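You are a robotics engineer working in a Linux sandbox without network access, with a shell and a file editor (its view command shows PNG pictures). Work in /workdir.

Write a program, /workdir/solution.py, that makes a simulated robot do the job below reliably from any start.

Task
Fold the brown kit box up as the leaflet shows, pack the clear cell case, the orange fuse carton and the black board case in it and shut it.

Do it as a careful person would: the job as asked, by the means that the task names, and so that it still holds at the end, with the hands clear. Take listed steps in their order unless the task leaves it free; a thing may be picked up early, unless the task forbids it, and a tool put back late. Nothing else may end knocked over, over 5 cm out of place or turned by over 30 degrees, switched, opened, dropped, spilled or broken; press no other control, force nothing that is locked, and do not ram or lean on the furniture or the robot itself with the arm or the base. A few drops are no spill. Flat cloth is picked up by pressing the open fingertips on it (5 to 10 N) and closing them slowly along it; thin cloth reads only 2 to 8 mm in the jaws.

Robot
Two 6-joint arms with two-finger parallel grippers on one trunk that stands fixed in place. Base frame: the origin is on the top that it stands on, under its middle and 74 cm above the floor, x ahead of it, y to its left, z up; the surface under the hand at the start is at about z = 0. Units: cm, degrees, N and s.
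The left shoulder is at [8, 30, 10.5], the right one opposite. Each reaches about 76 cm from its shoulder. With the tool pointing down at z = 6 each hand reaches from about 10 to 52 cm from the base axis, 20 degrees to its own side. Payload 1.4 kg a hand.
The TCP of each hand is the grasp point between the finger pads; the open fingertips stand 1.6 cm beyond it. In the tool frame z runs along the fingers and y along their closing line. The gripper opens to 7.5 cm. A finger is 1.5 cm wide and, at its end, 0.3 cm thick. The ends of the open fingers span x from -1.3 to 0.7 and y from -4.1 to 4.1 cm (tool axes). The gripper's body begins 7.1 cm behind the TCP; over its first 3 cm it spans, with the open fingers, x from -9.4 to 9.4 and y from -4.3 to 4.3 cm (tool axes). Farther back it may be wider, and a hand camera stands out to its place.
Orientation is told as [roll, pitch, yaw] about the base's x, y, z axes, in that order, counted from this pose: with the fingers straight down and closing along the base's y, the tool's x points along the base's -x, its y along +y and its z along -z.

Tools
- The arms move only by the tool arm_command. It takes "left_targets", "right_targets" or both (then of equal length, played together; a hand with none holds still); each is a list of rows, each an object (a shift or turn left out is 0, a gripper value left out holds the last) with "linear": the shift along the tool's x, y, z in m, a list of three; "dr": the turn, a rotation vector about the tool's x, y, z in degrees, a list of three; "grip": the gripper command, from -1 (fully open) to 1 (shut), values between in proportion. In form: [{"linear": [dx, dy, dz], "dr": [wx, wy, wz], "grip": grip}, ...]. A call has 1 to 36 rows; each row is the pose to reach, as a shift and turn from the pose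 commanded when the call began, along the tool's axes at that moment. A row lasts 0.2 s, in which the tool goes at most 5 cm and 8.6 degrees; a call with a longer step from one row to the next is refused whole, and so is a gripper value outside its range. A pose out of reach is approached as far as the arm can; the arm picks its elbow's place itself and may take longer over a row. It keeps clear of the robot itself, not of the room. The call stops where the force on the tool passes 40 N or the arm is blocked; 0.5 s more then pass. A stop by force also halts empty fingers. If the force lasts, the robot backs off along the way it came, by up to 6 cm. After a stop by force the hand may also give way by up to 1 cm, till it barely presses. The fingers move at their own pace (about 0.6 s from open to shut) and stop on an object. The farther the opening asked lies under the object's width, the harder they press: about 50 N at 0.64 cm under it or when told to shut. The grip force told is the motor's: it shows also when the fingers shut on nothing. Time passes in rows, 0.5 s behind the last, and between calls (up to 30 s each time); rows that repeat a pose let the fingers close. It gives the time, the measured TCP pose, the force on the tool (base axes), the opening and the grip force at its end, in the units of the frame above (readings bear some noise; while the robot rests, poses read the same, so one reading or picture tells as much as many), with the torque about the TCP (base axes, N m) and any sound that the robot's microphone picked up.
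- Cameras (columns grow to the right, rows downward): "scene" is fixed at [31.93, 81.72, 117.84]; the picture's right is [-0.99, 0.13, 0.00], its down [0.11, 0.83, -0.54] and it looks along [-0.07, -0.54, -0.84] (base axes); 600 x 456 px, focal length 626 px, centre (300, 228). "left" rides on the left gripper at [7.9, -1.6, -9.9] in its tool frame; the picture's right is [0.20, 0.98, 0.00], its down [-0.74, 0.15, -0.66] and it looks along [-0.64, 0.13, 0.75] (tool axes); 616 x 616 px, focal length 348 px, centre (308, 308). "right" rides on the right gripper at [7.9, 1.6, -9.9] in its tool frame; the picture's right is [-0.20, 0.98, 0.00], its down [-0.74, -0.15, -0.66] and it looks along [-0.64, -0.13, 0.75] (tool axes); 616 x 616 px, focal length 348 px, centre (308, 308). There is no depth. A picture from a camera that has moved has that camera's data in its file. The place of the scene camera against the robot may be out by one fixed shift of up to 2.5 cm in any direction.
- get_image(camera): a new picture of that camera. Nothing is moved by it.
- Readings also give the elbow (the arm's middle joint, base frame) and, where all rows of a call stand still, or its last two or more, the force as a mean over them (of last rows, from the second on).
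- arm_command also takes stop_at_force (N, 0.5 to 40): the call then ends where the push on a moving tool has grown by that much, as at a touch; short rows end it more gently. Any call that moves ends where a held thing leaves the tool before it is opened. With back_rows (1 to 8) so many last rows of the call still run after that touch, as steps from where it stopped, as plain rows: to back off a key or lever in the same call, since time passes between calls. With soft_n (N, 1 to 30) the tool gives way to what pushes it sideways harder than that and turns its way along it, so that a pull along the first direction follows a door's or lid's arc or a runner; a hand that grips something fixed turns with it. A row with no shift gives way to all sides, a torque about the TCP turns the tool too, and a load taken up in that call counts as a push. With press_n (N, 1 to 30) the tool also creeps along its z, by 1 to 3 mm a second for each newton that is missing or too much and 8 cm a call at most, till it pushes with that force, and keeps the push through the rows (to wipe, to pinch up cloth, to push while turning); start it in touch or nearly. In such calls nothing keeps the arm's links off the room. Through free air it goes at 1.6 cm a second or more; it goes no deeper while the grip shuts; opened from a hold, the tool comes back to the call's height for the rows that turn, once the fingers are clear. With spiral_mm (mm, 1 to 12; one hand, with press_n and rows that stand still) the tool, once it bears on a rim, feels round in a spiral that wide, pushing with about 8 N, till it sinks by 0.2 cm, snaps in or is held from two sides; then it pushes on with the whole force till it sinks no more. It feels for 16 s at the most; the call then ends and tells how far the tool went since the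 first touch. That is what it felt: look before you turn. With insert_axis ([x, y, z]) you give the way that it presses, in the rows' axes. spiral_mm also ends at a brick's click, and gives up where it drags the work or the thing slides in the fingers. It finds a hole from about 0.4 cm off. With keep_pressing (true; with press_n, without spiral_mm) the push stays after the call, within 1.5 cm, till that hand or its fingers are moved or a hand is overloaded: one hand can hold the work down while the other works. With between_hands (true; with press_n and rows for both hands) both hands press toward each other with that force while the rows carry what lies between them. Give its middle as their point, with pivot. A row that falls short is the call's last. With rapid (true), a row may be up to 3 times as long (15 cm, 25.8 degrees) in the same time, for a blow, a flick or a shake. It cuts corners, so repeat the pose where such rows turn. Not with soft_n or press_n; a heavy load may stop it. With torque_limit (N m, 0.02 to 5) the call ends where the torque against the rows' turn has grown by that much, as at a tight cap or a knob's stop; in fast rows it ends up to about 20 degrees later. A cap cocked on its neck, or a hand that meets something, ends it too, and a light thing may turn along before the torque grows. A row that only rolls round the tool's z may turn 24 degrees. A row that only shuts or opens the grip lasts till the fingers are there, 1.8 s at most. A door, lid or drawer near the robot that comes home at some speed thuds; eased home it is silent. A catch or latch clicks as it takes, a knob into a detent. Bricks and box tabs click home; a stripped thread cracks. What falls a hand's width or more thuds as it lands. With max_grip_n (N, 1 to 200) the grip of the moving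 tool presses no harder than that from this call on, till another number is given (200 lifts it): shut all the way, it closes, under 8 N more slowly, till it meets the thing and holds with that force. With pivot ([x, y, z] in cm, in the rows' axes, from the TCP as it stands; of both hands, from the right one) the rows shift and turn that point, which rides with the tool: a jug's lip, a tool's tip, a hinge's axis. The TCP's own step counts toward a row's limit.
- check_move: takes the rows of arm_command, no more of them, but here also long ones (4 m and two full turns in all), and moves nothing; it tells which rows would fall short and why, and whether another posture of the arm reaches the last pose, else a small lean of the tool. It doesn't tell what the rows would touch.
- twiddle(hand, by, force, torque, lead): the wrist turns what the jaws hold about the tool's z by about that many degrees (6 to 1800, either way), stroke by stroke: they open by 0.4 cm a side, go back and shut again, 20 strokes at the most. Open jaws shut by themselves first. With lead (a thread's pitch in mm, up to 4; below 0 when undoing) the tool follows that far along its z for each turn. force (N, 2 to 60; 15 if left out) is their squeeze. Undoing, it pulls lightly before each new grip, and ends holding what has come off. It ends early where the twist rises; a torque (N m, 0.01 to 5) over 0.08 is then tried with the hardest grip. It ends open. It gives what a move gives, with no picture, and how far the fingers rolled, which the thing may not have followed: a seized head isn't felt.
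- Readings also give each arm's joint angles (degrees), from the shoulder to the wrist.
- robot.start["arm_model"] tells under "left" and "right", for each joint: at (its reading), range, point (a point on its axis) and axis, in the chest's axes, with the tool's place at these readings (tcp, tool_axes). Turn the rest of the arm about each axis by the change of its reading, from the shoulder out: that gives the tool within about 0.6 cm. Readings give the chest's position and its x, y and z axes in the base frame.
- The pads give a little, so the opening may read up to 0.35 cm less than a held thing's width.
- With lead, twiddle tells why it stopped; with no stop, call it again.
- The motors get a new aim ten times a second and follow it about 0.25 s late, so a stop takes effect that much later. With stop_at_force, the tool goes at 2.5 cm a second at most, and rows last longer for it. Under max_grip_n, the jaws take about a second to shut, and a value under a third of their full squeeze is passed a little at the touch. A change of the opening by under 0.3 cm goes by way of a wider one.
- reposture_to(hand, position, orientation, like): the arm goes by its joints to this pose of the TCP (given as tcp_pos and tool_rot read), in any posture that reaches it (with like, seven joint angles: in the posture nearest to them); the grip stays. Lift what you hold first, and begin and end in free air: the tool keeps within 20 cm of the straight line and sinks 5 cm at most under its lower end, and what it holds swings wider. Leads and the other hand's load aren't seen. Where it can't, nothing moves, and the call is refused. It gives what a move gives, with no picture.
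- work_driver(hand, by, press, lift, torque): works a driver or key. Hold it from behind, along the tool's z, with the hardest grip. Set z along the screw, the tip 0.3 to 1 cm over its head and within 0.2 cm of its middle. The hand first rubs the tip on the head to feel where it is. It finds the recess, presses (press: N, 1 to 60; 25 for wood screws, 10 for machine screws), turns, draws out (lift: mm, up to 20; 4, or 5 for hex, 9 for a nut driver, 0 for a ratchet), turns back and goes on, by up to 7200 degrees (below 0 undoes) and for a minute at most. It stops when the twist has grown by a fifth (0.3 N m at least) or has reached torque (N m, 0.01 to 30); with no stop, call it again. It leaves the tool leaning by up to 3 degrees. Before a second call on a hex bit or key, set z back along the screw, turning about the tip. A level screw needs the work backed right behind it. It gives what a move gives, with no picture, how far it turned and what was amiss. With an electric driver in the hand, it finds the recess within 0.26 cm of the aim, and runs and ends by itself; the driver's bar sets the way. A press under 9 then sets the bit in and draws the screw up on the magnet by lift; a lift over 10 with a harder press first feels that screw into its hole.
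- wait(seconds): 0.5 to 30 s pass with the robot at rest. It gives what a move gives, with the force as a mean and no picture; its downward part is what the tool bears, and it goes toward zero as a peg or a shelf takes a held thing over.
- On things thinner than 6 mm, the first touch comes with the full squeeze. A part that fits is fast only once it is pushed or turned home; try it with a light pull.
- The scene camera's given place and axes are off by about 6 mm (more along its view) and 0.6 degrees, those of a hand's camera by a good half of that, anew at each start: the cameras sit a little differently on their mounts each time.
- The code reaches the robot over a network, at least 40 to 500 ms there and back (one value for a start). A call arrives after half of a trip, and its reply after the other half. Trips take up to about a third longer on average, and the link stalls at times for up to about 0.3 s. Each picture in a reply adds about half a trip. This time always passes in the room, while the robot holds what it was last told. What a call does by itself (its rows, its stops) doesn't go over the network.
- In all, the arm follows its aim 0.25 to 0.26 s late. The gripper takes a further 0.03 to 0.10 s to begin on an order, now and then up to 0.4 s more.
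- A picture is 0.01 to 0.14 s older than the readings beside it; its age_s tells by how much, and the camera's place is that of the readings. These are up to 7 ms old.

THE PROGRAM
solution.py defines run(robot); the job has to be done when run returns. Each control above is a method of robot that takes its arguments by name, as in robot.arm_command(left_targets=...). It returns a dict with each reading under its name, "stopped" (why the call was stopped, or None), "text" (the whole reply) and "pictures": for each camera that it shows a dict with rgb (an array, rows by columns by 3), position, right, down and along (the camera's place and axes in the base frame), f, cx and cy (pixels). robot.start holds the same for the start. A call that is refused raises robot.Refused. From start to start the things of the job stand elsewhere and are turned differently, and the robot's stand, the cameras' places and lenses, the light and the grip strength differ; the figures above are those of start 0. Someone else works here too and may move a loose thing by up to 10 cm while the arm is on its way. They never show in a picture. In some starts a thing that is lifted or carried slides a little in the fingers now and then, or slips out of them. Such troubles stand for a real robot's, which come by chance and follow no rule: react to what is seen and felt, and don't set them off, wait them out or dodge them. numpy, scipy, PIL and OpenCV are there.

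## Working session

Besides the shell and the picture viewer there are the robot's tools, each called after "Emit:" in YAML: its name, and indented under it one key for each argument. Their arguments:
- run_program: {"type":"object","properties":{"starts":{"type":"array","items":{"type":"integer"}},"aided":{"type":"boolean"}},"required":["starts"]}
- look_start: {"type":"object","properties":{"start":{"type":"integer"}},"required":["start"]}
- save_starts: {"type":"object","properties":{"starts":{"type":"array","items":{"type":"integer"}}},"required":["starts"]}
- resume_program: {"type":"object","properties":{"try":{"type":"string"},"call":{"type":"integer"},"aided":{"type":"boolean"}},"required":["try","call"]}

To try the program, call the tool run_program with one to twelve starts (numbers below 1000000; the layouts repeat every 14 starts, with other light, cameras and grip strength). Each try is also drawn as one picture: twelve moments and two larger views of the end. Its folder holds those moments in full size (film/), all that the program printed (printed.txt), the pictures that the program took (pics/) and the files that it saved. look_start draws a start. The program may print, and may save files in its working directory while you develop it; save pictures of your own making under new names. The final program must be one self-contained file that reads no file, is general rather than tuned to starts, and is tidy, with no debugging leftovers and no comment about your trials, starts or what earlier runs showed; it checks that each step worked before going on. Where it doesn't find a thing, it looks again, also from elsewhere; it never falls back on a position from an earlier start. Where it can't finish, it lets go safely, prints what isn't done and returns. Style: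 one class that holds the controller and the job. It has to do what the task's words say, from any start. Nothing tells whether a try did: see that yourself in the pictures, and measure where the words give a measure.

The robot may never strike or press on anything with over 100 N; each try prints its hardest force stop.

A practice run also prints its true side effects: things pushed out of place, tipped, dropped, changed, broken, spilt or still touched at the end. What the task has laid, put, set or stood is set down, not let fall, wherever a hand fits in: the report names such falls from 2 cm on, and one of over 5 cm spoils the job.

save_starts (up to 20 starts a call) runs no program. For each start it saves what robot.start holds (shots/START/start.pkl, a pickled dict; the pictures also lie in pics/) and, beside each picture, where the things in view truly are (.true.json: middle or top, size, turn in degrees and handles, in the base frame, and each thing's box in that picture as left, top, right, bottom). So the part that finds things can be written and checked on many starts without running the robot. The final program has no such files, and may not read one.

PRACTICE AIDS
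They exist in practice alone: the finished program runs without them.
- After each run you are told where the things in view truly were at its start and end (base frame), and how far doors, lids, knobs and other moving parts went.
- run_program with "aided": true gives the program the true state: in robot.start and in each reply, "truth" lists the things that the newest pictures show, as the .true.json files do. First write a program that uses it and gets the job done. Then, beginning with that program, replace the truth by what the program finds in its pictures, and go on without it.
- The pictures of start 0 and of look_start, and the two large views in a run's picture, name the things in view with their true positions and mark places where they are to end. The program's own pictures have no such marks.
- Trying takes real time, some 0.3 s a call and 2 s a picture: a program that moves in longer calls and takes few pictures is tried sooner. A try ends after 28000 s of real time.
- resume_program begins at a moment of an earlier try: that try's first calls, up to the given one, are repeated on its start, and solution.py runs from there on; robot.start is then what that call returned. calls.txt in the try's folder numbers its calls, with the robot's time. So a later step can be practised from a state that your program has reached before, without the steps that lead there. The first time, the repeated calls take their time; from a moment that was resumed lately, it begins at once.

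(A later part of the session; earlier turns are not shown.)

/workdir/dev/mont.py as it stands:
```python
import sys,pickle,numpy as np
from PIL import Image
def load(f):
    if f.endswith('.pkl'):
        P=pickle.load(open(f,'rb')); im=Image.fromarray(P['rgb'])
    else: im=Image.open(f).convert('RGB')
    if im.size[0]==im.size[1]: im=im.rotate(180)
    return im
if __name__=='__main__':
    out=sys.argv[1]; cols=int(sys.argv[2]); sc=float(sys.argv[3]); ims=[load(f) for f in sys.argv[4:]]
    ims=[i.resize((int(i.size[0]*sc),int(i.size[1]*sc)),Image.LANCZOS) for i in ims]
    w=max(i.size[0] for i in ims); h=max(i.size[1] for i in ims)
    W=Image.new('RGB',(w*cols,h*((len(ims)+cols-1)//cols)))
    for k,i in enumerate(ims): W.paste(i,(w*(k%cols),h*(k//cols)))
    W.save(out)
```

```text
truly, at the end (base frame, cm): brown kit box inside top [20.8, 12.8, 0.3], turned 106.0 degrees; brown kit box right side middle [18.4, 21.6, 2.1], turned to 90.8 degrees (shut 90.0, open 0.0); brown kit box wall top middle [26.8, 14.6, 4.1], turned to 82.9 degrees (shut 90.0, open 0.0); brown kit box lid middle [20.3, 12.6, 3.9], turned to 94.7 degrees (shut 90.0, open 0.0); brown kit box inner wall middle [26.5, 14.5, 2.2], turned to 95.9 degrees (shut 90.0, open 0.0); brown kit box lid flap middle [26.0, 14.3, 2.2], turned to 84.7 degrees (shut 90.0, open 0.0); brown kit box front wall middle [27.1, 14.7, 2.1], turned to 89.3 degrees (shut 90.0, open 0.0); brown kit box back wall middle [14.7, 11.0, 2.1], turned to 86.9 degrees (shut 90.0, open 0.0); brown kit box left side middle [23.5, 4.1, 2.1], turned to 89.9 degrees (shut 90.0, open 0.0)
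truly, parts that move: brown kit box inner wall turns from 90 (shut) to 0 (open) degrees: 0 at the start, 0 to 111.3 on the way, 95.9 at the end; brown kit box wall top turns from 90 (shut) to 0 (open) degrees: -0 at the start, -0 to 96 on the way, 82.9 at the end; brown kit box left front ear turns from 90 (shut) to 0 (open) degrees: 0 at the start, -31.9 to 158.1 on the way, 89.5 at the end; brown kit box front wall turns from 90 (shut) to 0 (open) degrees: -0 at the start, -0.1 to 90.8 on the way, 89.3 at the end; brown kit box left side turns from 90 (shut) to 0 (open) degrees: 0 at the start, 0 to 147.3 on the way, 89.9 at the end; brown kit box right front ear turns from 90 (shut) to 0 (open) degrees: 0 at the start, -72.5 to 162.7 on the way, 89.5 at the end; brown kit box right side turns from 90 (shut) to 0 (open) degrees: 0 at the start, 0 to 158.6 on the way, 90.8 at the end; brown kit box left back ear turns from 90 (shut) to 0 (open) degrees: 0 at the start, -31.8 to 151.4 on the way, 89.3 at the end
The box is folded, packed and shut.

start 159: the program ran to its end; ended at 1848 s after 891 calls; force stops 0; side effects: none; picture: runs/086_start159/film.png
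truly, at the start (base frame, cm): brown kit box middle [26.1, 34.3, 0.2], turned -131.0 degrees; clear cell case middle [52.6, 41.5, 1.2], turned 121.0 degrees; brown kit box inside top [26.2, 34.2, 0.3], turned -131.0 degrees; orange fuse carton middle [35.0, 49.9, 1.4], turned -114.0 degrees; black board case middle [12.5, 16.4, 1.1], turned -89.0 degrees; brown kit box left front ear middle [26.9, 48.3, 0.2], turned to 0.0 degrees (shut 90.0, open 0.0); brown kit box inner wall middle [16.3, 42.8, 0.2], turned to 0.0 degrees (shut 90.0, open 0.0); brown kit box wall top middle [18.0, 41.3, 0.2], turned to -0.0 degrees (shut 90.0, open 0.0); brown kit box front wall middle [19.7, 39.8, 0.2], turned to -0.0 degrees (shut 90.0, open 0.0); brown kit box left side middle [33.3, 42.7, 0.2], turned to 0.0 degrees (shut 90.0, open 0.0); brown kit box right front ear middle [12.4, 31.5, 0.2], turned to 0.0 degrees (shut 90.0, open 0.0); brown kit box left back ear middle [39.6, 37.3, 0.2], turned to 0.0 degrees (shut 90.0, open 0.0); brown kit box back wall middle [32.4, 28.9, 0.2], turned to -0.0 degrees (shut 90.0, open 0.0); brown kit box right side middle [18.8, 25.9, 0.2], turned to 0.0 degrees (shut 90.0, open 0.0); leaflet middle [61.0, 9.6, 13.3], turned -133.0 degrees; brown kit box right lid wing middle [31.9, 15.9, 0.2], turned to 0.0 degrees (shut 90.0, open 0.0)
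truly, at the end (base frame, cm): brown kit box middle [25.1, 2.6, 0.2], turned 90.0 degrees; brown kit box inside top [25.0, 2.6, 0.3], turned 90.0 degrees; brown kit box right side middle [25.1, 11.7, 2.1], turned to 89.7 degrees (shut 90.0, open 0.0); brown kit box right lid wing middle [24.6, 11.1, 2.4], turned to 95.6 degrees (shut 90.0, open 0.0); brown kit box right back ear middle [19.0, 9.5, 2.1], turned to 89.3 degrees (shut 90.0, open 0.0); brown kit box left side middle [25.2, -6.6, 2.1], turned to 89.7 degrees (shut 90.0, open 0.0); brown kit box lid middle [24.4, 2.6, 3.8], turned to 95.5 degrees (shut 90.0, open 0.0); brown kit box wall top middle [31.3, 2.6, 4.1], turned to 81.6 degrees (shut 90.0, open 0.0); brown kit box back wall middle [18.6, 2.6, 2.1], turned to 87.0 degrees (shut 90.0, open 0.0); brown kit box inner wall middle [30.9, 2.6, 2.2], turned to 97.2 degrees (shut 90.0, open 0.0); brown kit box lid flap middle [30.4, 2.6, 2.0], turned to 83.9 degrees (shut 90.0, open 0.0); brown kit box front wall middle [31.6, 2.6, 2.1], turned to 89.3 degrees (shut 90.0, open 0.0)
truly, parts that move: brown kit box left front ear turns from 90 (shut) to 0 (open) degrees: 0 at the start, -29.9 to 157.8 on the way, 89.5 at the end; brown kit box inner wall turns from 90 (shut) to 0 (open) degrees: 0 at the start, 0 to 112.2 on the way, 97.2 at the end; brown kit box wall top turns from 90 (shut) to 0 (open) degrees: -0 at the start, -0 to 97.9 on the way, 81.6 at the end; brown kit box front wall turns from 90 (shut) to 0 (open) degrees: -0 at the start, -0.1 to 90.7 on the way, 89.3 at the end; brown kit box left side turns from 90 (shut) to 0 (open) degrees: 0 at the start, 0 to 146.9 on the way, 89.7 at the end; brown kit box right front ear turns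 from 90 (shut) to 0 (open) degrees: 0 at the start, -31.9 to 161.1 on the way, 89.5 at the end; brown kit box left back ear turns from 90 (shut) to 0 (open) degrees: 0 at the start, -29.8 to 155.3 on the way, 89.3 at the end; brown kit box back wall turns from 90 (shut) to 0 (open) degrees: -0 at the start, -0.4 to 90.7 on the way, 87 at the end
The box is folded, packed and shut.
```

```bash
cd /workdir; cp /tmp/solution_final.py solution.py; R=$(ls -d runs/*_start150 | tail -1 | cut -d_ -f1); python3 dev/mont.py /tmp/m.png 6 .5 $(for k in 150 151 152 153 154 155 156 157 158 159; do ls ${R}_start$k/film/00_* ${R}_start$k/film/10_* ${R}_start$k/film/11_*; done)
```

```text
(no output)
```

View /tmp/m.png

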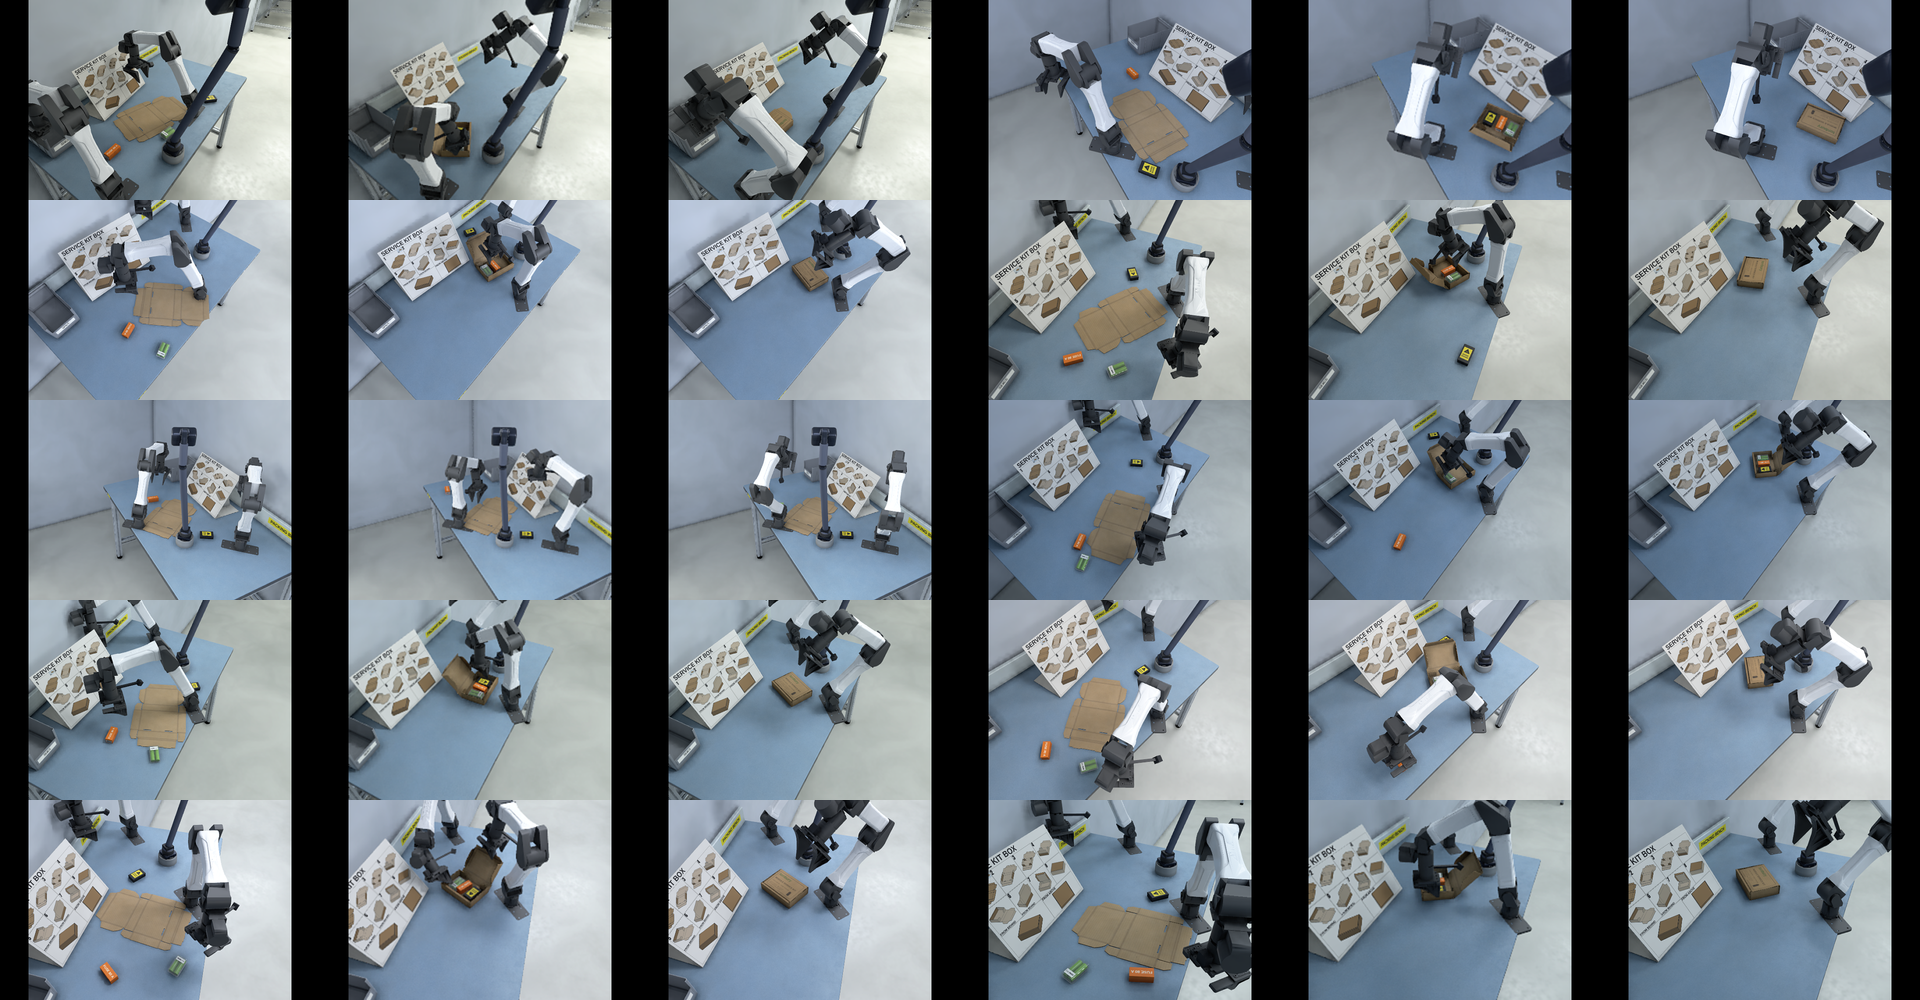

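```bash
cd /workdir; cmp solution.py /tmp/solution_final.py && echo same; grep -c Capped solution.py; python3 -c "import solution; print('imports')"; diff /tmp/solution_082.py solution.py | wc -l
```

```text
same
0
imports
31
```

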